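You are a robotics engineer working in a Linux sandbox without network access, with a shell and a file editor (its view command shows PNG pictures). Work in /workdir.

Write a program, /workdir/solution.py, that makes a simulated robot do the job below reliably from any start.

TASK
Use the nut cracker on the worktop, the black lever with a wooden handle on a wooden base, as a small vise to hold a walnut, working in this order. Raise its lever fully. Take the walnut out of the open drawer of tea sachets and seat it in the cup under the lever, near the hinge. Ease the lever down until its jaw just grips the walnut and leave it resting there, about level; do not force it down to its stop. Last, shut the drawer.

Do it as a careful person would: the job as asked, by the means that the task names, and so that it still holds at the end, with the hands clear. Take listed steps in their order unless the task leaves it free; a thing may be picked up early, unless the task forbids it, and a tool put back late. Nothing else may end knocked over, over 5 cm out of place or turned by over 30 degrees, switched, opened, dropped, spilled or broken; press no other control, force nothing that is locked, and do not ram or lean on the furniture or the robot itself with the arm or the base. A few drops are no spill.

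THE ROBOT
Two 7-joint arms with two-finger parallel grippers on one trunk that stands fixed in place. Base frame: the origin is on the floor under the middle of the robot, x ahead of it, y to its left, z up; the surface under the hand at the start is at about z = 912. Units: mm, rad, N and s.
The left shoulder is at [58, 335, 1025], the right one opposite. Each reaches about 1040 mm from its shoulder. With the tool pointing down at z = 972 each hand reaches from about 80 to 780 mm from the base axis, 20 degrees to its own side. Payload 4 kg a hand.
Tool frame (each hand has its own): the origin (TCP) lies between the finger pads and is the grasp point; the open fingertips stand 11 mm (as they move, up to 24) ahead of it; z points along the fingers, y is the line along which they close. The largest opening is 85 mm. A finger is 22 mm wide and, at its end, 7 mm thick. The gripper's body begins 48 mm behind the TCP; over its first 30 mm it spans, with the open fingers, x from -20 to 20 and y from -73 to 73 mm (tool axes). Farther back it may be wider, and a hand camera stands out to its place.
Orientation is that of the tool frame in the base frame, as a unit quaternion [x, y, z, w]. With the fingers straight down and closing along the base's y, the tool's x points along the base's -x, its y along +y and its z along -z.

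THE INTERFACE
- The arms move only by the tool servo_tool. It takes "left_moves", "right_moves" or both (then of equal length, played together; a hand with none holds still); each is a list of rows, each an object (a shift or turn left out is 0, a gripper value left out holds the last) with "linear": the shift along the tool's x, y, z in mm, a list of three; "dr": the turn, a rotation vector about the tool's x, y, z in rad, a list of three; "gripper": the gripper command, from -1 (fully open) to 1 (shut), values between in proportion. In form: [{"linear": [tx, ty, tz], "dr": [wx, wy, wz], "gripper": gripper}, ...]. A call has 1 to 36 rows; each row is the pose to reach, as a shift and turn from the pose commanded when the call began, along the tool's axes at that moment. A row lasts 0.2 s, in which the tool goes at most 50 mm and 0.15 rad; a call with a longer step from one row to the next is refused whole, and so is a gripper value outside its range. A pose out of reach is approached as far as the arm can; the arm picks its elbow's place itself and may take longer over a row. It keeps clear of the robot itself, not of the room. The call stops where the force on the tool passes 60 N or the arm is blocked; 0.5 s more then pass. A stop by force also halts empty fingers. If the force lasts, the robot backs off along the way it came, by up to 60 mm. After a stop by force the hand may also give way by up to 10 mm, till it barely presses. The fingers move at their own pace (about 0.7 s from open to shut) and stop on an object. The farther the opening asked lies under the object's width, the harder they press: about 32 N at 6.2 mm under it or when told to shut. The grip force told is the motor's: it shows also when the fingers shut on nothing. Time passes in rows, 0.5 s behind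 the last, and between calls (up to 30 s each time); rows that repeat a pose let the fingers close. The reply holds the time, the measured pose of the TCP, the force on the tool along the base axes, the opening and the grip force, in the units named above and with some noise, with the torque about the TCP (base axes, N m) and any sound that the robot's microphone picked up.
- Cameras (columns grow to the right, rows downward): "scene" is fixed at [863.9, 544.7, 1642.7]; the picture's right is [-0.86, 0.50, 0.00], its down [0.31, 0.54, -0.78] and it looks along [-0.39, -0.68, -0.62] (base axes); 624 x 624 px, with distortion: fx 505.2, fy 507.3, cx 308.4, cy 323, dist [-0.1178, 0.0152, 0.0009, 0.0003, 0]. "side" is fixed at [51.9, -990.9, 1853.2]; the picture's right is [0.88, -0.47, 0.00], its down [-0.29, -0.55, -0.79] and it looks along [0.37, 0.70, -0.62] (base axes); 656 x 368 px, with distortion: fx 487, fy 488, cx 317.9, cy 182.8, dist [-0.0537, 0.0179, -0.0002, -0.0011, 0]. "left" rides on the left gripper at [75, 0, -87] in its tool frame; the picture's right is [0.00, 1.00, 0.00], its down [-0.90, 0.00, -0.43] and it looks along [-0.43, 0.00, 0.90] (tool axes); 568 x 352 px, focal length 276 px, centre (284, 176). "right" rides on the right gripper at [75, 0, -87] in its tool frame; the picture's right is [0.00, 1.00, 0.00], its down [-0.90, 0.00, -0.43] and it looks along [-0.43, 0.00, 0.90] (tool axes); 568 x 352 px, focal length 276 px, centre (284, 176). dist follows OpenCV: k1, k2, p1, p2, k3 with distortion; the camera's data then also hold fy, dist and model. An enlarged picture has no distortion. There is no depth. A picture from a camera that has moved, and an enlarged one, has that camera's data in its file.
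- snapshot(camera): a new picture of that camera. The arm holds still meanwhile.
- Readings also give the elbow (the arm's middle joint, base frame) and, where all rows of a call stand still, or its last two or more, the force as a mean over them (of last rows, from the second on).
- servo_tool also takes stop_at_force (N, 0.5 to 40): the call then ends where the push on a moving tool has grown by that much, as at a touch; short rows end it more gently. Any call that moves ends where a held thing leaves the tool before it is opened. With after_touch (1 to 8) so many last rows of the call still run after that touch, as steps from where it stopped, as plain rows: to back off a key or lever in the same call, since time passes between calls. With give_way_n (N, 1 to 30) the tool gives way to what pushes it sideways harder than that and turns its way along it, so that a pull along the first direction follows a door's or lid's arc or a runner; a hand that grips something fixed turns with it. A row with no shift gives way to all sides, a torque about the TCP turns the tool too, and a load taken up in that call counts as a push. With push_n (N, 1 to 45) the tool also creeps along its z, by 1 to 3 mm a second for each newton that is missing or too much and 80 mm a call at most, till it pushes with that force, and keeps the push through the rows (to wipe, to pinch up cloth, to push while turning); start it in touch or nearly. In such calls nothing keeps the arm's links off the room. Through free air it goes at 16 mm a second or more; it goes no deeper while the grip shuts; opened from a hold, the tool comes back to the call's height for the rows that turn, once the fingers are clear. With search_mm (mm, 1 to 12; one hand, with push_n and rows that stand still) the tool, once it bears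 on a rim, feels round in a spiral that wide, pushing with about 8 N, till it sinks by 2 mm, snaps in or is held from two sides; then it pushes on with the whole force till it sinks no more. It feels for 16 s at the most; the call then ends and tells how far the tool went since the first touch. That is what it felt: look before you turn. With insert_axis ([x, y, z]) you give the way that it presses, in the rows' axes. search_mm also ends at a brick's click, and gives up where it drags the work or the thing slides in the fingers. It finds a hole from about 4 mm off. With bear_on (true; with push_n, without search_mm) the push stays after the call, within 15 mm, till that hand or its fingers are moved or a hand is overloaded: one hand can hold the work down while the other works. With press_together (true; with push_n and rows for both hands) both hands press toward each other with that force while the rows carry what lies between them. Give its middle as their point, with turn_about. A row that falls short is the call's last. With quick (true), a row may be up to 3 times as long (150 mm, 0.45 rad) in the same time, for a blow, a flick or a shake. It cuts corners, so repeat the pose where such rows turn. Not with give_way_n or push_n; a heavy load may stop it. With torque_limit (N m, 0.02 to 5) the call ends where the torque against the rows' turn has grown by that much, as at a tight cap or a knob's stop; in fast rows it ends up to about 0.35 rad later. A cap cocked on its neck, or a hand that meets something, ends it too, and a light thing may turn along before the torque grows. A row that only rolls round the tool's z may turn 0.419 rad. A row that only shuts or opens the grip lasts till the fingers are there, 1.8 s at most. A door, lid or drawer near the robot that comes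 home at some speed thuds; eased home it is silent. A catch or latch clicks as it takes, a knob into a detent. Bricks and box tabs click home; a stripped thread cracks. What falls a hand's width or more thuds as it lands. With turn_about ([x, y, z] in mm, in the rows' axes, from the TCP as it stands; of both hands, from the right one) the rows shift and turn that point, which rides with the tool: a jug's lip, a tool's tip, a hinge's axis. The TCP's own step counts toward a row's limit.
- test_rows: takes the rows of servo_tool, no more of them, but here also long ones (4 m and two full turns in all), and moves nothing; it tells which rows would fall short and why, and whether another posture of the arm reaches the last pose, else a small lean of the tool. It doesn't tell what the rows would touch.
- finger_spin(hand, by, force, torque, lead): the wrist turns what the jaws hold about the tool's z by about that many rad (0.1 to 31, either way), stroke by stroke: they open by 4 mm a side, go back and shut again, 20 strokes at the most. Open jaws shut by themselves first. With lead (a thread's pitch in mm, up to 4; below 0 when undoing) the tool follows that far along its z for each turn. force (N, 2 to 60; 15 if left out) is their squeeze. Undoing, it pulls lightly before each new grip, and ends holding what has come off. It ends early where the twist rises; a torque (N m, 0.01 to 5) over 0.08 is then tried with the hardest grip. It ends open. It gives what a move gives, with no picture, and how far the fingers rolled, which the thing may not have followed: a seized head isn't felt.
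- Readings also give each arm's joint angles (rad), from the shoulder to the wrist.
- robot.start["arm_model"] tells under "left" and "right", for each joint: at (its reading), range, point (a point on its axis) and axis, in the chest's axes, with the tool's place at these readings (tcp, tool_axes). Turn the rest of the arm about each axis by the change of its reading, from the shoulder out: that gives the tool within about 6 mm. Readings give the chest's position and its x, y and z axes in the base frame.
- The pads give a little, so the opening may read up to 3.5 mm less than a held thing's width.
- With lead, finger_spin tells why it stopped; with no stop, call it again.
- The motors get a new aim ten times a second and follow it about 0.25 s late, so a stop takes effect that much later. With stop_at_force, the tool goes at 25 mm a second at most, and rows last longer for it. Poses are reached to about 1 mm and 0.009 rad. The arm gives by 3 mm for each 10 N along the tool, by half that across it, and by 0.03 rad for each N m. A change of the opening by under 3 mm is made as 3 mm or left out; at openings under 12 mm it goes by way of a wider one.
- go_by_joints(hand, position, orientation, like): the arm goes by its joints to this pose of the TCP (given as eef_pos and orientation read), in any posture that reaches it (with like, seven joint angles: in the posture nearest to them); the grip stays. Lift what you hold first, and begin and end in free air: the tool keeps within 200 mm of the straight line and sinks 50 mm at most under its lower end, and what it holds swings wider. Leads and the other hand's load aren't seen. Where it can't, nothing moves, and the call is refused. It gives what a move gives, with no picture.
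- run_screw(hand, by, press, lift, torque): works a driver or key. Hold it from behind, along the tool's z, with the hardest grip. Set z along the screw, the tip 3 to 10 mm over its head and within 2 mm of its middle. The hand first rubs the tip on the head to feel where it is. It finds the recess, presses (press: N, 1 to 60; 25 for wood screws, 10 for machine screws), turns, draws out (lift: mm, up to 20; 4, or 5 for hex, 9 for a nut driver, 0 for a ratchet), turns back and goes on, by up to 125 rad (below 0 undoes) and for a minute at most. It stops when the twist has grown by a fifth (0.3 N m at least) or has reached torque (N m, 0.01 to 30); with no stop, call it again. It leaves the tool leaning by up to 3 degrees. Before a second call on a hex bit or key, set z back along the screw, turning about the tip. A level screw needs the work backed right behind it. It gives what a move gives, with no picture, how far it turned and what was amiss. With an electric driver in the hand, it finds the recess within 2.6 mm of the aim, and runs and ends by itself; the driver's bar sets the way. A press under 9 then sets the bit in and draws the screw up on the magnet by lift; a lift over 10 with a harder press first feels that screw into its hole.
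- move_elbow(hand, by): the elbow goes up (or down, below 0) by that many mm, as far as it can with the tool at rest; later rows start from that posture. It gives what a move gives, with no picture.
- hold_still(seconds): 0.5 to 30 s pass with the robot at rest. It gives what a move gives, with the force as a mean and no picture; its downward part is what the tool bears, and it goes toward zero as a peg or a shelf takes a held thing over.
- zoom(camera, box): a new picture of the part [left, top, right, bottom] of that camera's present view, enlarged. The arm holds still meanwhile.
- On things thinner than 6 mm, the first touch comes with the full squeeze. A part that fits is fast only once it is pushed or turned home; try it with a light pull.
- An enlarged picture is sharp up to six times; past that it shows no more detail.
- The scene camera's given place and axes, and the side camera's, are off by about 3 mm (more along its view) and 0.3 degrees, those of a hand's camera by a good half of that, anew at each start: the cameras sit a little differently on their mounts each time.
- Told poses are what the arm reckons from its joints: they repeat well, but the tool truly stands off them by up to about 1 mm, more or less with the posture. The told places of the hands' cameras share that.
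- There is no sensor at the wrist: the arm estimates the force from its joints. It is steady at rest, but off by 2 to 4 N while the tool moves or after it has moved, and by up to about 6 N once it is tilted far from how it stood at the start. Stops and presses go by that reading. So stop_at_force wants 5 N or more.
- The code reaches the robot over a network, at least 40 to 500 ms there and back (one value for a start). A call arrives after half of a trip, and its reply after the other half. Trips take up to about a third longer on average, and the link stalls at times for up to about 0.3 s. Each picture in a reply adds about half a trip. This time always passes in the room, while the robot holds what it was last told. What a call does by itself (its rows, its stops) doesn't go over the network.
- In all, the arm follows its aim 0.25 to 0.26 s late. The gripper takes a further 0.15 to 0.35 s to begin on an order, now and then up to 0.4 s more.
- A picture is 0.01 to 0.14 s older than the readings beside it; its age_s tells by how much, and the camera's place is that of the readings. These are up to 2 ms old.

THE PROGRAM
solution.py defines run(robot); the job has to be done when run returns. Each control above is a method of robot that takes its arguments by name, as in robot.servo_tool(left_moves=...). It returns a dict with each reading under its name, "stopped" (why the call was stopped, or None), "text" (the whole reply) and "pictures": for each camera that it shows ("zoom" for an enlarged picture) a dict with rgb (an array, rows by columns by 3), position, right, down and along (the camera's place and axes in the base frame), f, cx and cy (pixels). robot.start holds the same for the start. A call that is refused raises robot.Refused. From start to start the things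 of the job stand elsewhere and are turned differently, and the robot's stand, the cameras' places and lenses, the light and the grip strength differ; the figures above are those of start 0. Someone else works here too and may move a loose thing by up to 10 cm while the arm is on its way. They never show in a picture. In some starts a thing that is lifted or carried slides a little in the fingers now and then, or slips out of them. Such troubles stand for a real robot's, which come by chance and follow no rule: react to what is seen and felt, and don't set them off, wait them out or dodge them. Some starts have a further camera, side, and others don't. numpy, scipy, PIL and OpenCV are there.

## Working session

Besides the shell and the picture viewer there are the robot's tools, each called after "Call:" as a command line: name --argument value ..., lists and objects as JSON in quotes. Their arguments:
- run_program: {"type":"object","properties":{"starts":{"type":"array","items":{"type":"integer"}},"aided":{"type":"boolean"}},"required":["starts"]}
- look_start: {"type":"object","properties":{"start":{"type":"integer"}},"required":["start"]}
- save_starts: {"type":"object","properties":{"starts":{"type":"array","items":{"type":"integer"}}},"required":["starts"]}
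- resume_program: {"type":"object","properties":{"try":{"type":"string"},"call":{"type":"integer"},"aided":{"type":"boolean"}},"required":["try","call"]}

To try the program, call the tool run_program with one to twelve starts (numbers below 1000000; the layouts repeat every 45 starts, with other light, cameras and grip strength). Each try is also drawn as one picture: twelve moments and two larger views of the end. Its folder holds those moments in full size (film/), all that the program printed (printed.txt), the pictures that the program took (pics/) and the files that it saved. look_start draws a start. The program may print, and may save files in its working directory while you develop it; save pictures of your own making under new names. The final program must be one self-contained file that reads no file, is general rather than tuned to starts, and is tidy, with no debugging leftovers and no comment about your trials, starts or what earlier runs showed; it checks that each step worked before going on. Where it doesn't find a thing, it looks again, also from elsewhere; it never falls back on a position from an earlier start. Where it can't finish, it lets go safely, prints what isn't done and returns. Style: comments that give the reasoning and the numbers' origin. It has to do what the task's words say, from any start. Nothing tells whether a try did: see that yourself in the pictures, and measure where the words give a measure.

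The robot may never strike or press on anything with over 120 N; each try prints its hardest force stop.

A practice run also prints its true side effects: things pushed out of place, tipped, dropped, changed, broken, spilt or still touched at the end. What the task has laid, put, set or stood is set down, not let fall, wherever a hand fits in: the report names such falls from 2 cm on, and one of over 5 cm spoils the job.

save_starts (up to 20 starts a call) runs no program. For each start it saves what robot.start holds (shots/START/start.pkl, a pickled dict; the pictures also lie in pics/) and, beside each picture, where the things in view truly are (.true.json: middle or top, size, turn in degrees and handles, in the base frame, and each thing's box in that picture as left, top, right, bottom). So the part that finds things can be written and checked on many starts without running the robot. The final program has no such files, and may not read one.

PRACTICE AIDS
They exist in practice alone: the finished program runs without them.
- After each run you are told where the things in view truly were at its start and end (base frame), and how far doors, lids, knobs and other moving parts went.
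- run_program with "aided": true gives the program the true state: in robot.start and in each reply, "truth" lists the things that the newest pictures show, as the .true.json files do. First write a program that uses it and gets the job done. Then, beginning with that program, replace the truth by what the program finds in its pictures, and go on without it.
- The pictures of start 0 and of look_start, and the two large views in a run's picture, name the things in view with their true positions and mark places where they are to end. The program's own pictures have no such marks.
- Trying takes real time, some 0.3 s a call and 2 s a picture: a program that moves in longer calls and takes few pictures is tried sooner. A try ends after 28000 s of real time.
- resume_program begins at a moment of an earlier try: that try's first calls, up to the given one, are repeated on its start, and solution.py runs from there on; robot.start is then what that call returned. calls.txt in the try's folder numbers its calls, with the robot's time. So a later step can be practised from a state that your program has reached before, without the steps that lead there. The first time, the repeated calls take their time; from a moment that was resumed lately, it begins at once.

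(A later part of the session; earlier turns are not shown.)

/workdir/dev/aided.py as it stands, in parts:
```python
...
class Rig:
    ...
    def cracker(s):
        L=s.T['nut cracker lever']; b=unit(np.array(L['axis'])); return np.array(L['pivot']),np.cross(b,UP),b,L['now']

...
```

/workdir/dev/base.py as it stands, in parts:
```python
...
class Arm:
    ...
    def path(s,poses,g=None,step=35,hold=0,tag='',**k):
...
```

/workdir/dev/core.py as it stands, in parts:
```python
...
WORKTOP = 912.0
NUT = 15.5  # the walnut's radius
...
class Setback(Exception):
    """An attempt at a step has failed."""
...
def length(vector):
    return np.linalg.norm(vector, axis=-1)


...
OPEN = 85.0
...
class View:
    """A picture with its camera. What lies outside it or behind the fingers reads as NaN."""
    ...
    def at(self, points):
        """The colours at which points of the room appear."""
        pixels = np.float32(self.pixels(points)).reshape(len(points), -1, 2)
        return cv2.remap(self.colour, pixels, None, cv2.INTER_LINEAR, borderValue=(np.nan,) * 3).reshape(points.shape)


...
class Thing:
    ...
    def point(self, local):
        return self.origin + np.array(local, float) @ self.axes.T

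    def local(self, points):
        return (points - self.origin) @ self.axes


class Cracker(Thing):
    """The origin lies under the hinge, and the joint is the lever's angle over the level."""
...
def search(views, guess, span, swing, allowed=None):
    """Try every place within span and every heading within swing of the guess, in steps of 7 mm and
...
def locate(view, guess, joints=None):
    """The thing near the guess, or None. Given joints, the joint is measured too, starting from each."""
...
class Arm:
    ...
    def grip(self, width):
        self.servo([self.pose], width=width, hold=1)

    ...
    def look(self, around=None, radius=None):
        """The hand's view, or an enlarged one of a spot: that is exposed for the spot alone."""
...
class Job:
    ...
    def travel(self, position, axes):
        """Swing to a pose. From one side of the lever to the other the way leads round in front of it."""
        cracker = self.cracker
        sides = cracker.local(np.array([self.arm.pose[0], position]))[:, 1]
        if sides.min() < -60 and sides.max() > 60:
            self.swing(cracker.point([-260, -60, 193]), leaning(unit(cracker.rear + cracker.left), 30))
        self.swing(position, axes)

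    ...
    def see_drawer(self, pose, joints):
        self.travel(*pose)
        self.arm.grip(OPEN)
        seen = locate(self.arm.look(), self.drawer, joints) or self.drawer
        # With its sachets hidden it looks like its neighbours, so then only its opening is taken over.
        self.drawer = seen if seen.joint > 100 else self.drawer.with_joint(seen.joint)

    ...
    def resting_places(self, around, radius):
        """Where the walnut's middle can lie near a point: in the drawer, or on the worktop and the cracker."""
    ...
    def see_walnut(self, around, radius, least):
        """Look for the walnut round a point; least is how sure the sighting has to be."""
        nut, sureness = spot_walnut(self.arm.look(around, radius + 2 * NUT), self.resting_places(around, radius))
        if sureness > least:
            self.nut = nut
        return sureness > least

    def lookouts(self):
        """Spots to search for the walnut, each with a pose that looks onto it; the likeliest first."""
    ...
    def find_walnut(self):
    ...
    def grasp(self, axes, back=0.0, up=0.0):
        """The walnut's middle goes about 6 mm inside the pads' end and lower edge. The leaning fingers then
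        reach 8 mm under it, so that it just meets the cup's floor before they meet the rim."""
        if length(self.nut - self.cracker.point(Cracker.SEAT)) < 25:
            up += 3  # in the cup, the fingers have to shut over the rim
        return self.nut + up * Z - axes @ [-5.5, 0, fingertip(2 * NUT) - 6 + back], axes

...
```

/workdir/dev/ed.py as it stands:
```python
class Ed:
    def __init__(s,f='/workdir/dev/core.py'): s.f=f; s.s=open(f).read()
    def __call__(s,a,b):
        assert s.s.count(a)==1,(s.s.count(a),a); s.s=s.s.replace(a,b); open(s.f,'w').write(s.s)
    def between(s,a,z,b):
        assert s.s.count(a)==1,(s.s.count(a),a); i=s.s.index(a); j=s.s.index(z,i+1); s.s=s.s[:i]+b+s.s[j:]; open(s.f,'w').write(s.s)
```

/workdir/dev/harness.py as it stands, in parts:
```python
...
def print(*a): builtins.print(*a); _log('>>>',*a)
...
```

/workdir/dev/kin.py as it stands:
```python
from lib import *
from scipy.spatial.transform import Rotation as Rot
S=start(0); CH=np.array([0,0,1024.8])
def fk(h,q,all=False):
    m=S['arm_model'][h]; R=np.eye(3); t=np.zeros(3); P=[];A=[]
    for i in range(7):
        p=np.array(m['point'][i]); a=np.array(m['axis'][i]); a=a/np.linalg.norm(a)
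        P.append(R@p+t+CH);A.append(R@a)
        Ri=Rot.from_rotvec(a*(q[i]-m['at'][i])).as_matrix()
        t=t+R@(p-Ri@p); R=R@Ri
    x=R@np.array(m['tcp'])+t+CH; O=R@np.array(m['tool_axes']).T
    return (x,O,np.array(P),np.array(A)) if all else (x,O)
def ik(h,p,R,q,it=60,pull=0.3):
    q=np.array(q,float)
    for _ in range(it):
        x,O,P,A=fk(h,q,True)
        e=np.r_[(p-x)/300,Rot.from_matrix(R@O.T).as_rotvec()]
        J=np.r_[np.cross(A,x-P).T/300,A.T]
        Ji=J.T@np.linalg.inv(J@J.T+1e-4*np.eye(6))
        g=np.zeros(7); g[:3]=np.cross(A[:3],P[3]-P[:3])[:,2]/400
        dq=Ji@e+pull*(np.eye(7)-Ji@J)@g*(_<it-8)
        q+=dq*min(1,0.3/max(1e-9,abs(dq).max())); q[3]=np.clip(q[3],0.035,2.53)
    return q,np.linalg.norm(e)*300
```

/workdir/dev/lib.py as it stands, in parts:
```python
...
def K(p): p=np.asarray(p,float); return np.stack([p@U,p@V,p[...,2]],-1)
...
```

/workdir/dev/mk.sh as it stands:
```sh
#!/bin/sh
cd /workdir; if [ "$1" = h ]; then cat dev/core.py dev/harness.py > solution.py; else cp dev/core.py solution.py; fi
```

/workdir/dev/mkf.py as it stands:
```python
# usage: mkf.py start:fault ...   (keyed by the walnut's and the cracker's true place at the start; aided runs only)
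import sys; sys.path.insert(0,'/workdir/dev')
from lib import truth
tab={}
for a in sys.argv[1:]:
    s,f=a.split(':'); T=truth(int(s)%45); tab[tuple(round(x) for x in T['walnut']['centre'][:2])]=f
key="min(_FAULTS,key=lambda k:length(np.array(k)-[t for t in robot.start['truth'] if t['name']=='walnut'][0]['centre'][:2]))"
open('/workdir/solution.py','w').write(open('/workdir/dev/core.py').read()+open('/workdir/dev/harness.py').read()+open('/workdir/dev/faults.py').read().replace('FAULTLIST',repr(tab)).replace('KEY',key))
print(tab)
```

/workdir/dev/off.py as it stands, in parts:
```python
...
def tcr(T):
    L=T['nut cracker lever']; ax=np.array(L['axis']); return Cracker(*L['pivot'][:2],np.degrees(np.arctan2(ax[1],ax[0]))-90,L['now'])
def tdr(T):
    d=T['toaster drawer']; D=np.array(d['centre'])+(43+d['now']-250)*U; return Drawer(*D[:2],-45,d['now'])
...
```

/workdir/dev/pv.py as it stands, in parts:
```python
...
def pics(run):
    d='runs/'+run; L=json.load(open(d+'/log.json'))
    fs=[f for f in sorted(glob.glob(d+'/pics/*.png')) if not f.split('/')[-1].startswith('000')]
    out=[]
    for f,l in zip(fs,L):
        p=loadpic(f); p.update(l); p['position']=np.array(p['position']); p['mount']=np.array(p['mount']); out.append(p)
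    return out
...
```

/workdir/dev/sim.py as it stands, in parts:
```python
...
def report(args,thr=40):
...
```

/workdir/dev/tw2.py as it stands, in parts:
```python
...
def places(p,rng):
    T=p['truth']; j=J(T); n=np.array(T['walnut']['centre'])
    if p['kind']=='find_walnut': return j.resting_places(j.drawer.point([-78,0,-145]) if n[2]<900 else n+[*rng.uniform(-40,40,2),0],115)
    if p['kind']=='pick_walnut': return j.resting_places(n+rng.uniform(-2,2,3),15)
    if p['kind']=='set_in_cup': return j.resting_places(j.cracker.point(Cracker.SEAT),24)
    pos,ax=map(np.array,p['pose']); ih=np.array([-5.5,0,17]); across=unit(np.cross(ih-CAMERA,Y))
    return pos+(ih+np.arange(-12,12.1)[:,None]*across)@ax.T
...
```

```bash
cd /workdir; cp dev/core.py solution.py; cp dev/core.py dev/core_027.py; grep -E ">>>|  nut [0-9]|REFUSED" runs/027_start5/out.txt | cut -c1-120 | head -70; python3 - <<'EOF'
import sys; sys.path.insert(0,'dev')
from lib import *
import numpy as np
print(K(np.array([623,-597,926.])),K(np.array([675,-392,935.])),K(np.array([600,-699,935.])))
EOF
```

```text
    nut 394 685 767 sure0.79 err 1.3 1.3 0.8
    nut 392 687 766 sure0.87 err -0.6 3.0 0.3
    nut 392 686 766 sure0.79 err -0.6 2.3 0.2
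    nut 565 306 968 sure0.37 err 1.5 -2.8 -0.8
>>> INJECT drop_base
>>> Could not seat the walnut in the cup at this attempt: the walnut slipped out of the fingers.
    nut 794 195 945 sure0.62 err -69.1 176.9 19.4
    nut 794 199 944 sure0.58 err -68.3 180.3 18.2
    nut 857 18 930 sure0.49 err -6.0 -0.5 3.9
    nut 445 264 928 sure0.41 err -417.8 245.3 2.1
    nut 801 461 927 sure0.42 err -61.6 442.4 0.9
    nut 549 156 944 sure0.41 err -313.6 137.4 17.9
    nut 445 416 928 sure0.45 err -418.2 397.4 2.3
    nut 749 695 929 sure0.45 err -113.7 676.8 2.7
    nut 442 608 928 sure0.48 err -420.9 589.4 2.3
    nut 270 606 767 sure0.60 err -592.6 587.8 -158.9
    nut 312 585 766 sure0.52 err -550.8 566.4 -159.7
    nut 793 195 945 sure0.63 err -69.2 177.0 19.3
    nut 788 194 946 sure0.38 err -74.6 175.6 19.6
    nut 787 195 946 sure0.40 err -75.5 176.9 19.7
>>> Could not seat the walnut in the cup at this attempt: the walnut is no longer there.
    nut 794 196 945 sure0.61 err -68.7 177.4 18.7
    nut 808 199 948 sure0.60 err -55.1 180.9 21.9
    nut 783 156 948 sure0.49 err -79.3 138.0 21.8
    nut 802 460 927 sure0.41 err -60.9 441.1 0.7
    nut 443 188 928 sure0.42 err -419.5 170.0 2.4
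    nut 456 -3 927 sure0.44 err -406.8 -21.0 0.8
    nut 444 442 930 sure0.46 err -418.5 423.7 3.7
    nut 749 694 927 sure0.48 err -114.0 675.7 1.4
    nut 442 610 926 sure0.49 err -421.1 591.2 0.4
    nut 308 582 766 sure0.62 err -554.2 564.0 -159.8
    nut 353 612 766 sure0.53 err -509.7 593.7 -159.7
    nut 794 196 945 sure0.64 err -68.7 177.4 18.8
    nut 788 194 945 sure0.39 err -74.8 175.9 19.3
    nut 787 194 946 sure0.38 err -75.9 175.8 20.4
>>> Could not seat the walnut in the cup at this attempt: the walnut is no longer there.
    nut 794 195 946 sure0.61 err -69.1 176.7 19.8
    nut 797 204 942 sure0.58 err -65.7 185.2 16.3
    nut 749 192 949 sure0.48 err -114.1 173.8 22.7
    nut 802 459 927 sure0.42 err -60.9 440.9 1.2
    nut 445 263 928 sure0.43 err -417.7 244.5 1.8
    nut 457 -5 927 sure0.42 err -406.0 -23.7 0.6
    nut 445 435 928 sure0.42 err -418.0 417.1 2.0
    nut 748 693 930 sure0.48 err -115.1 674.1 3.7
    nut 442 609 927 sure0.49 err -421.1 591.1 0.8
    nut 297 593 767 sure0.59 err -565.6 574.3 -159.1
    nut 352 610 767 sure0.55 err -510.8 592.1 -159.4
    nut 794 197 945 sure0.60 err -68.5 178.4 18.7
    nut 790 204 943 sure0.46 err -72.6 185.5 17.3
    nut 809 201 948 sure0.48 err -53.9 182.4 22.5
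>>> Could not seat the walnut in the cup at this attempt: the walnut is no longer there.
    nut 795 197 945 sure0.63 err -68.1 178.3 18.6
    nut 794 199 945 sure0.57 err -68.4 180.2 18.9
    nut 856 18 930 sure0.46 err -7.2 -0.2 4.1
    nut 802 459 928 sure0.42 err -60.4 441.1 1.5
    nut 446 263 928 sure0.43 err -417.1 244.5 1.5
    nut 547 155 945 sure0.41 err -315.6 136.1 18.7
    nut 444 416 928 sure0.42 err -418.4 398.1 1.6
    nut 747 693 929 sure0.47 err -115.4 674.2 3.3
    nut 442 608 928 sure0.51 err -421.0 589.3 2.4
    nut 270 595 767 sure0.58 err -592.7 576.4 -158.6
    nut 380 600 766 sure0.55 err -482.8 581.8 -159.7
    nut 793 195 945 sure0.62 err -69.2 176.8 19.4
    nut 787 195 946 sure0.37 err -75.5 177.1 19.8
    nut 787 195 946 sure0.39 err -75.4 177.0 19.8
>>> Could not seat the walnut in the cup at this attempt: the walnut is no longer there.
>>> Not done: seat the walnut in the cup; ease the lever onto the walnut; shut the drawer.
[862.67027305  18.38477631 926.        ] [754.48293553 200.11121908 935.        ] [918.53170876 -70.00357134 935.        ]
```

```bash
cd /workdir; grep -B1 -E "  nut [0-9]" runs/027_start5/out.txt | grep -v '^--' | paste - - | awk '{print $1,$5,$6,$7,$8}' | sed -n 5,16p; cat dev/pv.py | head -40
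```

```text
pic12 794 195 945 sure0.62
pic14 794 199 944 sure0.58
pic16 857 18 930 sure0.49
pic18 445 264 928 sure0.41
pic20 801 461 927 sure0.42
pic22 549 156 944 sure0.41
pic24 445 416 928 sure0.45
pic26 749 695 929 sure0.45
pic28 442 608 928 sure0.48
pic30 270 606 767 sure0.60
pic32 312 585 766 sure0.52
pic34 793 195 945 sure0.63
import sys; sys.path.insert(0,'dev')
from off import *
import glob,json
from lib import loadpic
def pics(run):
    d='runs/'+run; L=json.load(open(d+'/log.json'))
    fs=[f for f in sorted(glob.glob(d+'/pics/*.png')) if not f.split('/')[-1].startswith('000')]
    out=[]
    for f,l in zip(fs,L):
        p=loadpic(f); p.update(l); p['position']=np.array(p['position']); p['mount']=np.array(p['mount']); out.append(p)
    return out
if __name__=='__main__':
    ims=[];lab=[]
    for a in sys.argv[1:]:
        run,idx=a.split(':'); P=pics(run)
        for i in eval('['+idx+']'):
            p=P[i]; T=p['truth']
            ims.append(overlay(p,[],pts=[(T['walnut']['centre'],(0,255,0))] if 'walnut' in T else [])); lab.append(f"{run[-3:]} {i} {p['tag']}")
            if 'walnut' in T and 'nut cracker lever' in T: print(run,i,'nut in cracker frame',tcr(T).local(np.array(T['walnut']['centre'])).round(1),{k:v for k,v in T['walnut'].items() if k in('size','turn','tilt')})
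    mosaic(ims,2 if len(ims)<=6 else 3,'dev/o.png',lab)
```

```bash
cd /workdir; python3 dev/pv.py 027_start5:12,14,16,30
```

```text
027_start5 12 nut in cracker frame [  64.3 -181.7   14. ] {'size': [36.0, 31.0, 31.0], 'tilt': 78}
027_start5 14 nut in cracker frame [  64.3 -181.7   14. ] {'size': [36.0, 31.0, 31.0], 'tilt': 78}
027_start5 16 nut in cracker frame [  64.3 -181.7   14. ] {'size': [36.0, 31.0, 31.0], 'tilt': 78}
027_start5 30 nut in cracker frame [  64.3 -181.7   14. ] {'size': [36.0, 31.0, 31.0], 'tilt': 78}
```

View /workdir/dev/o.png

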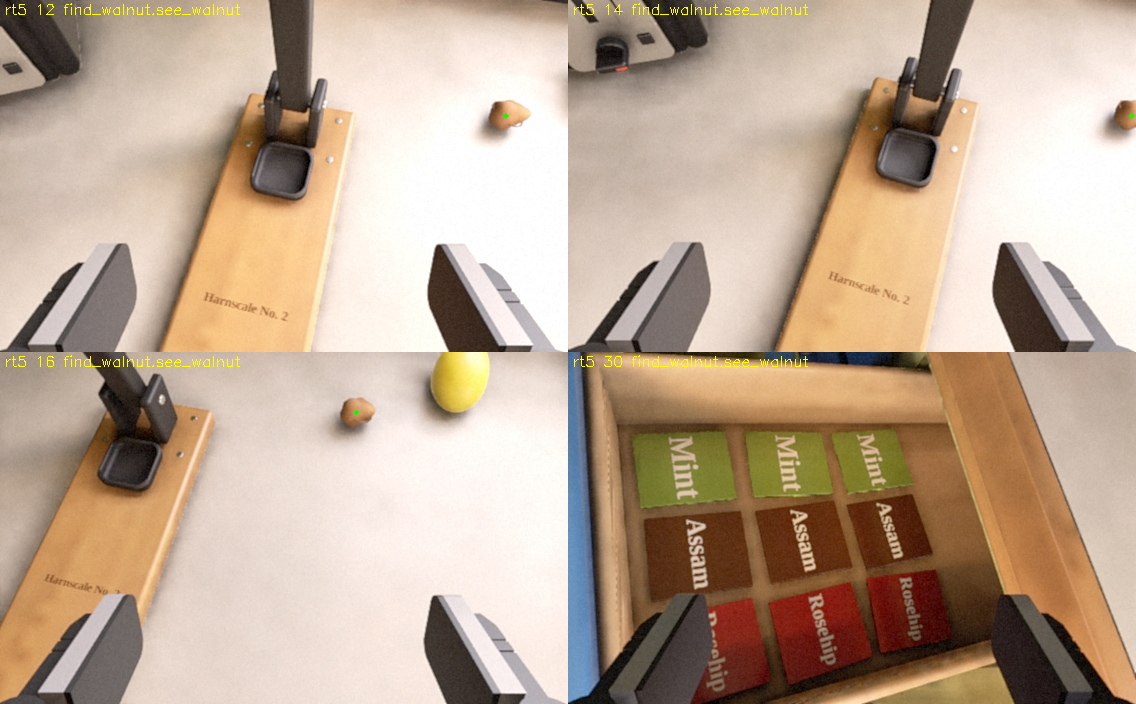

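```bash
cd /workdir; cat > /tmp/e6.py <<'EOF'
import sys; sys.path.insert(0,'/workdir/dev')
from ed import Ed
rep=Ed()
rep('''def spot_walnut(view, places):
    """Which of the places holds a round brown thing of the walnut's size, with how sure that is: a walnut
    in full view gives 0.7 or more, a patch of sachet or of wood about 0.5."""
''','''# How sure a sighting is: a walnut in full view gives 0.7 or more, a patch of sachet or of wood about 0.5.
CLEAR, DOUBTFUL = 0.68, 0.55


def spot_walnut(view, places):
    """Which of the places holds a round brown thing of the walnut's size, with how sure that is."""
''')
rep('''        self.in_hand = None  # while it is held, its middle in the tool frame
''','''        self.in_hand = None  # while it is held, its middle in the tool frame
        self.doubted = []  # doubtful sightings of it that have been followed up
''')
rep('''        return places[x > 0]
''','''        at_hinge = (np.abs(on_cracker[:, :2] - [5, 0]) < [26, 35]).all(1)  # the cheeks leave no room for it
        return places[(x > 0) & ~at_hinge]
''')
rep('''for x in (100, 280) for y in way]:''','''for x in (120, 330) for y in way]:''')
rep('''drawer.local(cracker.origin)[1] - 180, -180)''','''drawer.local(cracker.origin)[1] - 300, -220)''')
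rep.between('    def find_walnut(self):','    def grasp(','''    def find_walnut(self):
        # A doubtful sighting is taken only when no lookout has given a clear one, and only once.
        for least, (spot, pose) in itertools.product((CLEAR, DOUBTFUL), self.lookouts()):
            in_drawer = spot[2] < WORKTOP
            if in_drawer:
                self.see_drawer(pose, self.drawer.joint + np.array([-20, 20]))
            else:
                self.travel(*pose)
                self.arm.grip(OPEN)
                self.cracker = locate(self.arm.look(), self.cracker) or self.cracker
            if self.see_walnut(spot, 115 if in_drawer else 165, least):  # the whole drawer, or the picture's height
                if least == CLEAR:
                    return
                if all(length(self.nut - place) > 2 * NUT for place in self.doubted):
                    self.doubted.append(self.nut)
                    return
        raise Setback("the walnut is not to be seen")

''')
rep('self.see_walnut(self.nut, 15, 0.55)','self.see_walnut(self.nut, 15, DOUBTFUL)')
rep('self.cracker.point(Cracker.SEAT), 24, 0.68)','self.cracker.point(Cracker.SEAT), 24, CLEAR)')
rep("it may also have been dropped on the worktop, anywhere on the way to the cracker.","it may have been dropped on the way to the cracker and rolled on past it.")
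EOF
python3 /tmp/e6.py; awk 'length>120{print FILENAME": "FNR": "length}' dev/core.py; cat dev/sim2.py; export OMP_NUM_THREADS=1; time python3 dev/sim2.py w 2>&1 | cut -c1-220 | tail -40
```

```text
import sys; sys.path.insert(0,'dev')
from sim import *
if sys.argv[1]=='c':
    report([(i,d) for i,ds in [(17,[(50,0,0),(90,0,0),(0,-100,0),(0,90,0),(0,0,20),(0,0,-20)]),(1,[(0,60,0),(70,0,0),(-15,0,20),(0,0,-20),(100,-20,0)]),(41,[(0,-100,0),(100,0,0),(0,0,-20),(0,0,20)]),(13,[(70,70,0),(100,0,0),(0,100,0)]),(21,[(70,70,0),(100,0,0)]),(24,[(100,0,0),(70,70,0)])] for d in ds],20)
else:
    report([(i,(0,0,0),d) for i,ds in [(17,[(30,0),(120,-30),(200,-100),(100,-250),(200,-300),(300,-300),(60,-420)]),(1,[(40,50),(150,50),(100,-130),(200,-170),(200,-340)]),(41,[(100,-200),(200,-390),(250,-100),(150,-570)]),(21,[(60,-100),(150,-200)])] for d in ds],20)
(1, (0, 0, 0), (200, -340)) ['big step see_cracker.travel [-0.4  0.  -0.1 -0.1  1.8  0.3 -1.7]', 'big step see_cracker.travel [-1.6 -0.4 -1.7  0.  -1.5  0.2  1.7]', 'limit see_cracker.travel 4-']
(21, (0, 0, 0), (60, -100)) ['limit let_go 3-', 'short let_go 204']
(21, (0, 0, 0), (150, -200)) ['limit let_go 3-', 'short let_go 204']
('bow', 'see_cracker.travel', 'go') 1 -20@(1, (0, 0, 0), (200, -340)) 49@(1, (0, 0, 0), (40, 50)) 49@(1, (0, 0, 0), (150, 50)) 49@(1, (0, 0, 0), (100, -130))
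('cupboard', 'carry_freely.carry', 'se') 0 10@(17, (0, 0, 0), (300, -300)) 56@(17, (0, 0, 0), (200, -300)) 56@(17, (0, 0, 0), (200, -100)) 56@(17, (0, 0, 0), (60, -420))
('cupboard', 'raise_lever.lift_handle', 'se') 0 17@(17, (0, 0, 0), (30, 0)) 17@(17, (0, 0, 0), (120, -30)) 17@(17, (0, 0, 0), (200, -100)) 17@(17, (0, 0, 0), (100, -250))
('cupboard', 'seat_walnut.pick_walnut', 'se') 0 9@(17, (0, 0, 0), (300, -300)) 65@(17, (0, 0, 0), (200, -300)) 70@(1, (0, 0, 0), (200, -340)) 82@(1, (0, 0, 0), (200, -170))
('drawer', 'find_walnut.travel', 'go') 0 16@(21, (0, 0, 0), (60, -100)) 16@(21, (0, 0, 0), (150, -200)) 63@(17, (0, 0, 0), (100, -250)) 63@(17, (0, 0, 0), (200, -300))
calls 129.0
real	0m47.643s
user	1m30.328s
sys	0m1.243s
```

```bash
cd /workdir; cat > dev/sim3.py <<'EOF'
import sys; sys.path.insert(0,'dev')
import sim
from sim import *
C.TRIES=2
report([(i,(0,0,0),(200,-1500)) for i in (0,1,4,8,13,17,21,24,39,41)],40)
EOF
export OMP_NUM_THREADS=1; time python3 dev/sim3.py 2>&1 | cut -c1-260 | tail -30
```

```text
(0, (0, 0, 0), (200, -1500)) ['Could not seat the walnut in the cup at this attempt: the walnut is no', 'Not done: seat the walnut in the cup; ease the lever onto the walnut; ']
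(1, (0, 0, 0), (200, -1500)) ['Could not seat the walnut in the cup at this attempt: the walnut is no', 'Not done: seat the walnut in the cup; ease the lever onto the walnut; ']
(4, (0, 0, 0), (200, -1500)) ['Could not seat the walnut in the cup at this attempt: the walnut is no', 'Not done: seat the walnut in the cup; ease the lever onto the walnut; ']
(8, (0, 0, 0), (200, -1500)) ['Could not seat the walnut in the cup at this attempt: the walnut is no', 'Not done: seat the walnut in the cup; ease the lever onto the walnut; ']
(13, (0, 0, 0), (200, -1500)) ['Could not seat the walnut in the cup at this attempt: the walnut is no', 'Not done: seat the walnut in the cup; ease the lever onto the walnut; ']
(17, (0, 0, 0), (200, -1500)) ['Could not seat the walnut in the cup at this attempt: the walnut is no', 'Not done: seat the walnut in the cup; ease the lever onto the walnut; ']
(21, (0, 0, 0), (200, -1500)) ['Could not seat the walnut in the cup at this attempt: the walnut is no', 'Not done: seat the walnut in the cup; ease the lever onto the walnut; ', 'limit let_go 3-', 'short let_go 204']
(24, (0, 0, 0), (200, -1500)) ['Could not seat the walnut in the cup at this attempt: the walnut is no', 'Not done: seat the walnut in the cup; ease the lever onto the walnut; ', 'limit let_go 3-', 'short let_go 26']
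(39, (0, 0, 0), (200, -1500)) ['Could not seat the walnut in the cup at this attempt: the walnut is no', 'Not done: seat the walnut in the cup; ease the lever onto the walnut; ']
(41, (0, 0, 0), (200, -1500)) ['Could not seat the walnut in the cup at this attempt: the walnut is no', 'Not done: seat the walnut in the cup; ease the lever onto the walnut; ']
('bow', 'find_walnut.travel', 'go') 0 28@(21, (0, 0, 0), (200, -1500)) 41@(13, (0, 0, 0), (200, -1500)) 43@(17, (0, 0, 0), (200, -1500)) 49@(24, (0, 0, 0), (200, -1500))
('cupboard', 'raise_lever.lift_handle', 'go') 0 31@(24, (0, 0, 0), (200, -1500)) 36@(1, (0, 0, 0), (200, -1500)) 39@(13, (0, 0, 0), (200, -1500)) 39@(0, (0, 0, 0), (200, -1500))
('cupboard', 'raise_lever.lift_handle', 'se') 0 17@(17, (0, 0, 0), (200, -1500)) 71@(24, (0, 0, 0), (200, -1500)) 78@(13, (0, 0, 0), (200, -1500)) 164@(0, (0, 0, 0), (200, -1500))
('cupboard', 'see_cracker.travel', 'go') 0 28@(0, (0, 0, 0), (200, -1500)) 28@(1, (0, 0, 0), (200, -1500)) 32@(21, (0, 0, 0), (200, -1500)) 35@(39, (0, 0, 0), (200, -1500))
('cupboard', 'see_drawer.travel', 'go') 0 37@(17, (0, 0, 0), (200, -1500)) 39@(1, (0, 0, 0), (200, -1500)) 52@(13, (0, 0, 0), (200, -1500)) 54@(24, (0, 0, 0), (200, -1500))
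('drawer', 'find_walnut.travel', 'go') 0 16@(21, (0, 0, 0), (200, -1500)) 62@(39, (0, 0, 0), (200, -1500)) 62@(0, (0, 0, 0), (200, -1500)) 63@(13, (0, 0, 0), (200, -1500))
calls 161.5
real	0m40.021s
user	1m5.445s
sys	0m1.173s
```

```bash
cd /workdir; python3 dev/mkf.py 5:drop_base 12:drop_base 13:drop_front
```

```text
{(761, 206): 'drop_base', (735, 229): 'drop_base', (704, 161): 'drop_front'}
```

Call:
run_program --starts '[5,12,13]' --aided true

```text
start 5: the program ran to its end; ended at 363 s after 151 calls; force stops 0; side effects: none; picture: runs/028_start5/film.png
truly, at the start (base frame, mm): nut cracker lever middle [609.0, -326.0, 961.0], turned to -6.0 degrees (shut -6.0, open 80.0); walnut middle [761.0, 206.0, 766.0], turned -111.0 degrees; nut cracker cup top [673.0, -390.0, 935.0], turned -135.0 degrees; toaster drawer middle [705.0, 138.0, 771.0], slid to 250.0 (shut 0.0, open 340.0)
truly, at the end (base frame, mm): nut cracker lever middle [610.0, -327.0, 974.0], turned to -0.4 degrees (shut -6.0, open 80.0); walnut middle [673.0, -393.0, 951.0], turned -104.0 degrees; nut cracker cup top [674.0, -392.0, 935.0], turned -135.0 degrees; toaster drawer middle [882.0, -38.0, 771.0], slid to -0.0 (shut 0.0, open 340.0); tea sachet middle [759.0, -16.0, 749.0], turned -132.0 degrees; tea sachet middle [810.0, 35.0, 749.0], turned -135.0 degrees; tea sachet middle [859.0, 86.0, 749.0], turned -134.0 degrees; dishwasher heavy button middle [459.0, -183.0, 806.0], slid to -0.0 (shut 0.0, open 2.0); tea sachet middle [815.0, -75.0, 749.0], turned -131.0 degrees; dishwasher normal button middle [431.0, -211.0, 806.0], slid to -0.0 (shut 0.0, open 2.0)
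truly, parts that move: nut cracker lever turns from -6 (shut) to 80 (open) degrees: -6 at the start, -6 to 80 on the way, -0.4 at the end; toaster drawer slides from 0 (shut) to 340 (open) mm: 250 at the start, -0 to 250 on the way, -0 at the end; dishwasher quick button slides from 0 (shut) to 2 (open) mm: -0 at the start, -0 to -0 on the way, -0 at the end; dishwasher cancel button slides from 0 (shut) to 2 (open) mm: -0 at the start, -0 to -0 on the way, -0 at the end; dishwasher normal button slides from 0 (shut) to 2 (open) mm: -0 at the start, -0 to -0 on the way, -0 at the end; dishwasher heavy button slides from 0 (shut) to 2 (open) mm: -0 at the start, -0 to -0 on the way, -0 at the end; dishwasher start button slides from 0 (shut) to 2 (open) mm: -0 at the start, -0 to -0 on the way, -0 at the end; browning dial turns from 0 (shut) to 180 (open) degrees: 90 at the start, 90 to 90 on the way, 90 at the end
INJECT drop_base
Could not seat the walnut in the cup at this attempt: the walnut slipped out of the fingers.
Done: the lever rests on the walnut at -0.8 degrees, and the drawer is shut.

start 12: the program ran to its end; ended at 314 s after 152 calls; force stops 0; side effects: none; picture: runs/028_start12/film.png
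truly, at the start (base frame, mm): nut cracker lever middle [597.0, -234.0, 961.0], turned to -6.0 degrees (shut -6.0, open 80.0); walnut middle [735.0, 229.0, 766.0], turned -66.0 degrees; nut cracker cup top [661.0, -298.0, 935.0], turned -135.0 degrees; toaster drawer middle [705.0, 138.0, 771.0], slid to 250.0 (shut 0.0, open 340.0)
truly, at the end (base frame, mm): nut cracker lever middle [597.0, -234.0, 969.0], turned to -2.4 degrees (shut -6.0, open 80.0); walnut middle [664.0, -304.0, 951.0], turned -52.0 degrees; nut cracker cup top [662.0, -298.0, 935.0], turned -135.0 degrees; toaster drawer middle [882.0, -38.0, 771.0], slid to -0.0 (shut 0.0, open 340.0); tea sachet middle [756.0, -14.0, 749.0], turned -132.0 degrees; tea sachet middle [807.0, 37.0, 749.0], turned -135.0 degrees; tea sachet middle [856.0, 89.0, 749.0], turned -134.0 degrees; dishwasher heavy button middle [459.0, -183.0, 806.0], slid to -0.0 (shut 0.0, open 2.0); tea sachet middle [812.0, -72.0, 749.0], turned -131.0 degrees; dishwasher normal button middle [431.0, -211.0, 806.0], slid to -0.0 (shut 0.0, open 2.0)
truly, parts that move: nut cracker lever turns from -6 (shut) to 80 (open) degrees: -6 at the start, -6 to 80 on the way, -2.4 at the end; toaster drawer slides from 0 (shut) to 340 (open) mm: 250 at the start, -0 to 250 on the way, -0 at the end; dishwasher normal button slides from 0 (shut) to 2 (open) mm: -0 at the start, -0 to -0 on the way, -0 at the end; dishwasher quick button slides from 0 (shut) to 2 (open) mm: -0 at the start, -0 to -0 on the way, -0 at the end; dishwasher heavy button slides from 0 (shut) to 2 (open) mm: -0 at the start, -0 to -0 on the way, -0 at the end; dishwasher cancel button slides from 0 (shut) to 2 (open) mm: -0 at the start, -0 to -0 on the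 way, -0 at the end; dishwasher start button slides from 0 (shut) to 2 (open) mm: -0 at the start, -0 to -0 on the way, -0 at the end; browning dial turns from 0 (shut) to 180 (open) degrees: 90 at the start, 90 to 90 on the way, 90 at the end
INJECT drop_base
Could not seat the walnut in the cup at this attempt: the walnut slipped out of the fingers.
Done: the lever rests on the walnut at -2.7 degrees, and the drawer is shut.

start 13: the program ran to its end; ended at 343 s after 154 calls; force stops 0; side effects: none; picture: runs/028_start13/film.png
truly, at the start (base frame, mm): nut cracker lever middle [618.0, -335.0, 961.0], turned to -6.0 degrees (shut -6.0, open 80.0); walnut middle [704.0, 161.0, 766.0], turned 60.0 degrees; nut cracker cup top [682.0, -399.0, 935.0], turned -135.0 degrees; toaster drawer middle [705.0, 138.0, 771.0], slid to 250.0 (shut 0.0, open 340.0)
truly, at the end (base frame, mm): nut cracker lever middle [618.0, -335.0, 973.0], turned to -0.7 degrees (shut -6.0, open 80.0); walnut middle [682.0, -408.0, 951.0], turned -71.0 degrees; nut cracker cup top [683.0, -399.0, 935.0], turned -135.0 degrees; toaster drawer middle [882.0, -38.0, 771.0], slid to -0.0 (shut 0.0, open 340.0); tea sachet middle [757.0, -14.0, 749.0], turned -132.0 degrees; tea sachet middle [808.0, 37.0, 749.0], turned -135.0 degrees; tea sachet middle [857.0, 89.0, 749.0], turned -134.0 degrees; dishwasher heavy button middle [459.0, -183.0, 806.0], slid to -0.0 (shut 0.0, open 2.0); tea sachet middle [813.0, -72.0, 749.0], turned -131.0 degrees; dishwasher normal button middle [431.0, -211.0, 806.0], slid to -0.0 (shut 0.0, open 2.0)
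truly, parts that move: nut cracker lever turns from -6 (shut) to 80 (open) degrees: -6 at the start, -6 to 80 on the way, -0.7 at the end; toaster drawer slides from 0 (shut) to 340 (open) mm: 250 at the start, -0 to 250 on the way, -0 at the end; dishwasher quick button slides from 0 (shut) to 2 (open) mm: -0 at the start, -0 to -0 on the way, -0 at the end; dishwasher cancel button slides from 0 (shut) to 2 (open) mm: -0 at the start, -0 to -0 on the way, -0 at the end; dishwasher normal button slides from 0 (shut) to 2 (open) mm: -0 at the start, -0 to -0 on the way, -0 at the end; dishwasher heavy button slides from 0 (shut) to 2 (open) mm: -0 at the start, -0 to -0 on the way, -0 at the end; dishwasher start button slides from 0 (shut) to 2 (open) mm: -0 at the start, -0 to -0 on the way, -0 at the end; browning dial turns from 0 (shut) to 180 (open) degrees: 90 at the start, 90 to 90 on the way, 90 at the end
INJECT drop_front
Could not seat the walnut in the cup at this attempt: the walnut slipped out of the fingers.
Done: the lever rests on the walnut at -1.3 degrees, and the drawer is shut.
```

```bash
cd /workdir; dev/mk.sh; cp dev/core.py dev/core_028.py; grep -A12 "slipped" runs/028_start5/out.txt | grep -E "  nut [0-9]" | head -3; cat > /tmp/t.py <<'EOF'
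import sys; sys.path.insert(0,'/workdir/dev')
from pv import *
import core as C
P=pics('027_start5'); j=C.Job.__new__(C.Job); j.drawer=tdr(P[5]['truth']); j.cracker=tcr(P[12]['truth'])
v=C.View(P[0]); c=tcr(P[0]['truth']); cast=np.nanmedian(v.at(c.point([[x,y,0] for x in range(-200,20,20) for y in(-90,-75,75,90)])),0)*[0,1,1]
for i,spot in ((12,j.cracker.point([-95,0,15.5])),(16,j.drawer.point([330,-440,15.5])),(16,j.drawer.point([330,-660,15.5]))):
    p=P[i]; n,s=C.spot_walnut(C.View(p,(),np.array(p['pose'][1])@p['mount'],cast),j.resting_places(spot,165))
    print(i,round(float(s),2),(n-p['truth']['walnut']['centre']).round())
EOF
python3 /tmp/t.py; python3 - <<'EOF'
import ast,re
s=open('/workdir/solution.py').read(); t=ast.parse(s)
names=[n.name for n in ast.walk(t) if isinstance(n,(ast.FunctionDef,ast.ClassDef))]+[x.id for n in ast.walk(t) if isinstance(n,ast.Assign) for tg in n.targets for x in ast.walk(tg) if isinstance(x,ast.Name)]
print('used once:',sorted({n for n in names if len(re.findall(r'\b'+n+r'\b',s))<2}))
print(len(s.splitlines()),'lines;',[l.strip()[:90] for l in s.splitlines() if re.search(r'truth|open\(|trial|debug|\bruns?\b|starts?\b',l) and ('#' in l or '"""' in l)])
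EOF
```

```text
    nut 680 155 946 sure0.67 err 1.6 0.3 -1.1
12 0.53 [ 62. 149.  19.]
16 0.74 [-1.  0.  1.]
16 0.74 [-1.  1.  2.]
used once: []
1042 lines; ['"""How far each ray runs before it meets the solid (infinity if it misses)."""', '"""A model whose state is x, y, heading and one joint. Its own x runs away from the robot,', '# The outline runs where a face toward the camera meets one that is turned away.']
```

```bash
cd /workdir; sed -n '/def confirm_cracker/,/def resting_places/p' solution.py
```

```text
    def confirm_cracker(self):
        """A last look from above before the hand closes in on the handle."""
        expected, handle = self.cracker, np.array([-Cracker.GRIP, 0, 0])
        seen = locate(self.arm.look(), expected) or expected
        along, aside, _ = expected.local(seen.point(handle)) - handle
        if abs(along) > 20 or abs(aside) > 8:
            self.cracker = seen
            raise Setback("the nut cracker has been moved")
        # Along the lever the look from the side is the better one. Across it both are good to about 1 mm.
        self.cracker = expected.shifted([*(aside / 2 * expected.left[:2]), 0, 0])

    def see_drawer(self, pose, joints):
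        self.travel(*pose)
        self.arm.grip(OPEN)
        seen = locate(self.arm.look(), self.drawer, joints) or self.drawer
        # With its sachets hidden it looks like its neighbours, so then only its opening is taken over.
        self.drawer = seen if seen.joint > 100 else self.drawer.with_joint(seen.joint)

    # The lever. Friction holds it down to about 22 degrees; below that it sinks by its own weight. The cracker
    # stands loose and slides under a few newtons, so the hand follows the lever's arc closely.

    def on_arc(self, angle, radius):
        """A point of the lever, with the lever at this angle."""
        return self.cracker.point(self.cracker.with_joint(angle).on_lever([-radius, 0, 0]))

    def pinch(self, angle, back=0.0, up=0.0):
        """The pose that holds the handle from the front; the hand turns with the lever. The fingertips end
        9 mm past the handle's axis, which keeps them clear of the base."""
        axes = leaning(self.cracker.rear, 54 - angle)
        return self.on_arc(angle, Cracker.GRIP) - (fingertip(24) - 9 + back) * axes[:, 2] + up * Z, axes

    def fork(self, angle, back=0.0):
        """The pose with one open finger over the handle and one under it, coming from its right. The handle is
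        free between them, so small errors cannot drag the cracker along and set the walnut rolling."""
        lever = self.cracker.axes @ turn(Y, angle)
        # Low down, the hand dips and reaches less far past the handle, to keep the lower finger off the base.
        dip, past = np.interp(angle, [0, 80], [35, 0]), np.interp(angle, [0, 30], [10, 18])
        axes = frame(lever @ turn(X, -dip) @ Y, lever[:, 0])
        return self.on_arc(angle, 175) - (fingertip(FORK) - past + back) * axes[:, 2], axes

    def lift_handle(self):
        """Down on its stop, the handle leaves no room for a finger under it: pinch it and lift it part way."""
        arm, angle = self.arm, self.cracker.joint
        self.swing(*self.pinch(20, 70, 75))  # from here the camera sees the cracker up to its hinge
        self.confirm_cracker()
        arm.move(self.pinch(angle, 70, 30), width=50, hold=3)
        arm.move(self.pinch(angle, 35), self.pinch(angle), step=15)
        arm.grip(19)
        require(21 < arm.width < 28, "the fingers missed the handle")  # it is 25 mm thick
        arm.move(*map(self.pinch, np.linspace(angle, Cracker.PART_WAY, 14)[1:]))
        self.cracker = self.cracker.with_joint(Cracker.PART_WAY)
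        arm.grip(50)
        position, axes = self.pinch(Cracker.PART_WAY, 45)
        arm.move(*[(position + self.cracker.axes @ [-10, y, 10], axes) for y in (0, -100)])

    def lead_lever(self, near, end):
        """Lead the lever in the fork to the angle near, then feel on toward end till it meets 5 N."""
        arm, angle = self.arm, self.cracker.joint
        self.swing(*self.fork(angle, 130))
        arm.move(self.fork(angle, 70), width=FORK + 12)
        arm.move(self.fork(angle), step=20)
        arm.grip(FORK)
        # The last quarter of the way goes slowly.
        arm.move(*map(self.fork, np.interp(np.arange(1, 33), [0, 18, 32], [angle, (angle + 3 * near) / 4, near])))
        angles = np.linspace(near, end, 36)  # as many as fit in one call, which measures force from its beginning
        for _ in range(3):
            arm.move(self.fork(near), hold=2)
            arm.servo(map(self.fork, angles[1:]), stop_at_force=5)
            row = np.argmin([length(self.fork(angle)[0] - arm.pose[0]) for angle in angles])
            if row > 11:  # the force reading wanders by up to 4 N, so a stop in the first third does not count
                break
        self.cracker = self.cracker.with_joint(angles[row] + LAG * np.sign(near - end))
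        arm.move(self.fork(self.cracker.joint), width=FORK + 10, hold=2)
        arm.move(self.fork(self.cracker.joint, 70), step=10)
        self.see_cracker()

    def raise_lever(self):
        top = Cracker.TRAVEL[1]
        self.see_cracker()
        if self.cracker.joint < Cracker.PART_WAY - 5:
            self.lift_handle()
            self.see_cracker()
            require(self.cracker.joint > Cracker.PART_WAY - 5, "the lever did not come up")
        self.lead_lever(top - 5, top + LAG)
        require(self.cracker.joint > top - 2.5, f"the lever stands at {self.cracker.joint:.0f} degrees")

    def lower_lever(self):
        self.see_cracker()
        if self.cracker.joint < Cracker.PART_WAY - 5:  # an earlier attempt has left it down
            self.raise_lever()
            self.seat_walnut()
            self.see_cracker()
        # At 8 degrees the jaw is still 6 mm over the walnut. With no walnut there, the lever would end at -6.
        self.lead_lever(8, Cracker.TRAVEL[0] - LAG)
        require(abs(self.cracker.joint) < 5, f"the lever rests at {self.cracker.joint:.0f} degrees")

    # The walnut

    def resting_places(self, around, radius):
```

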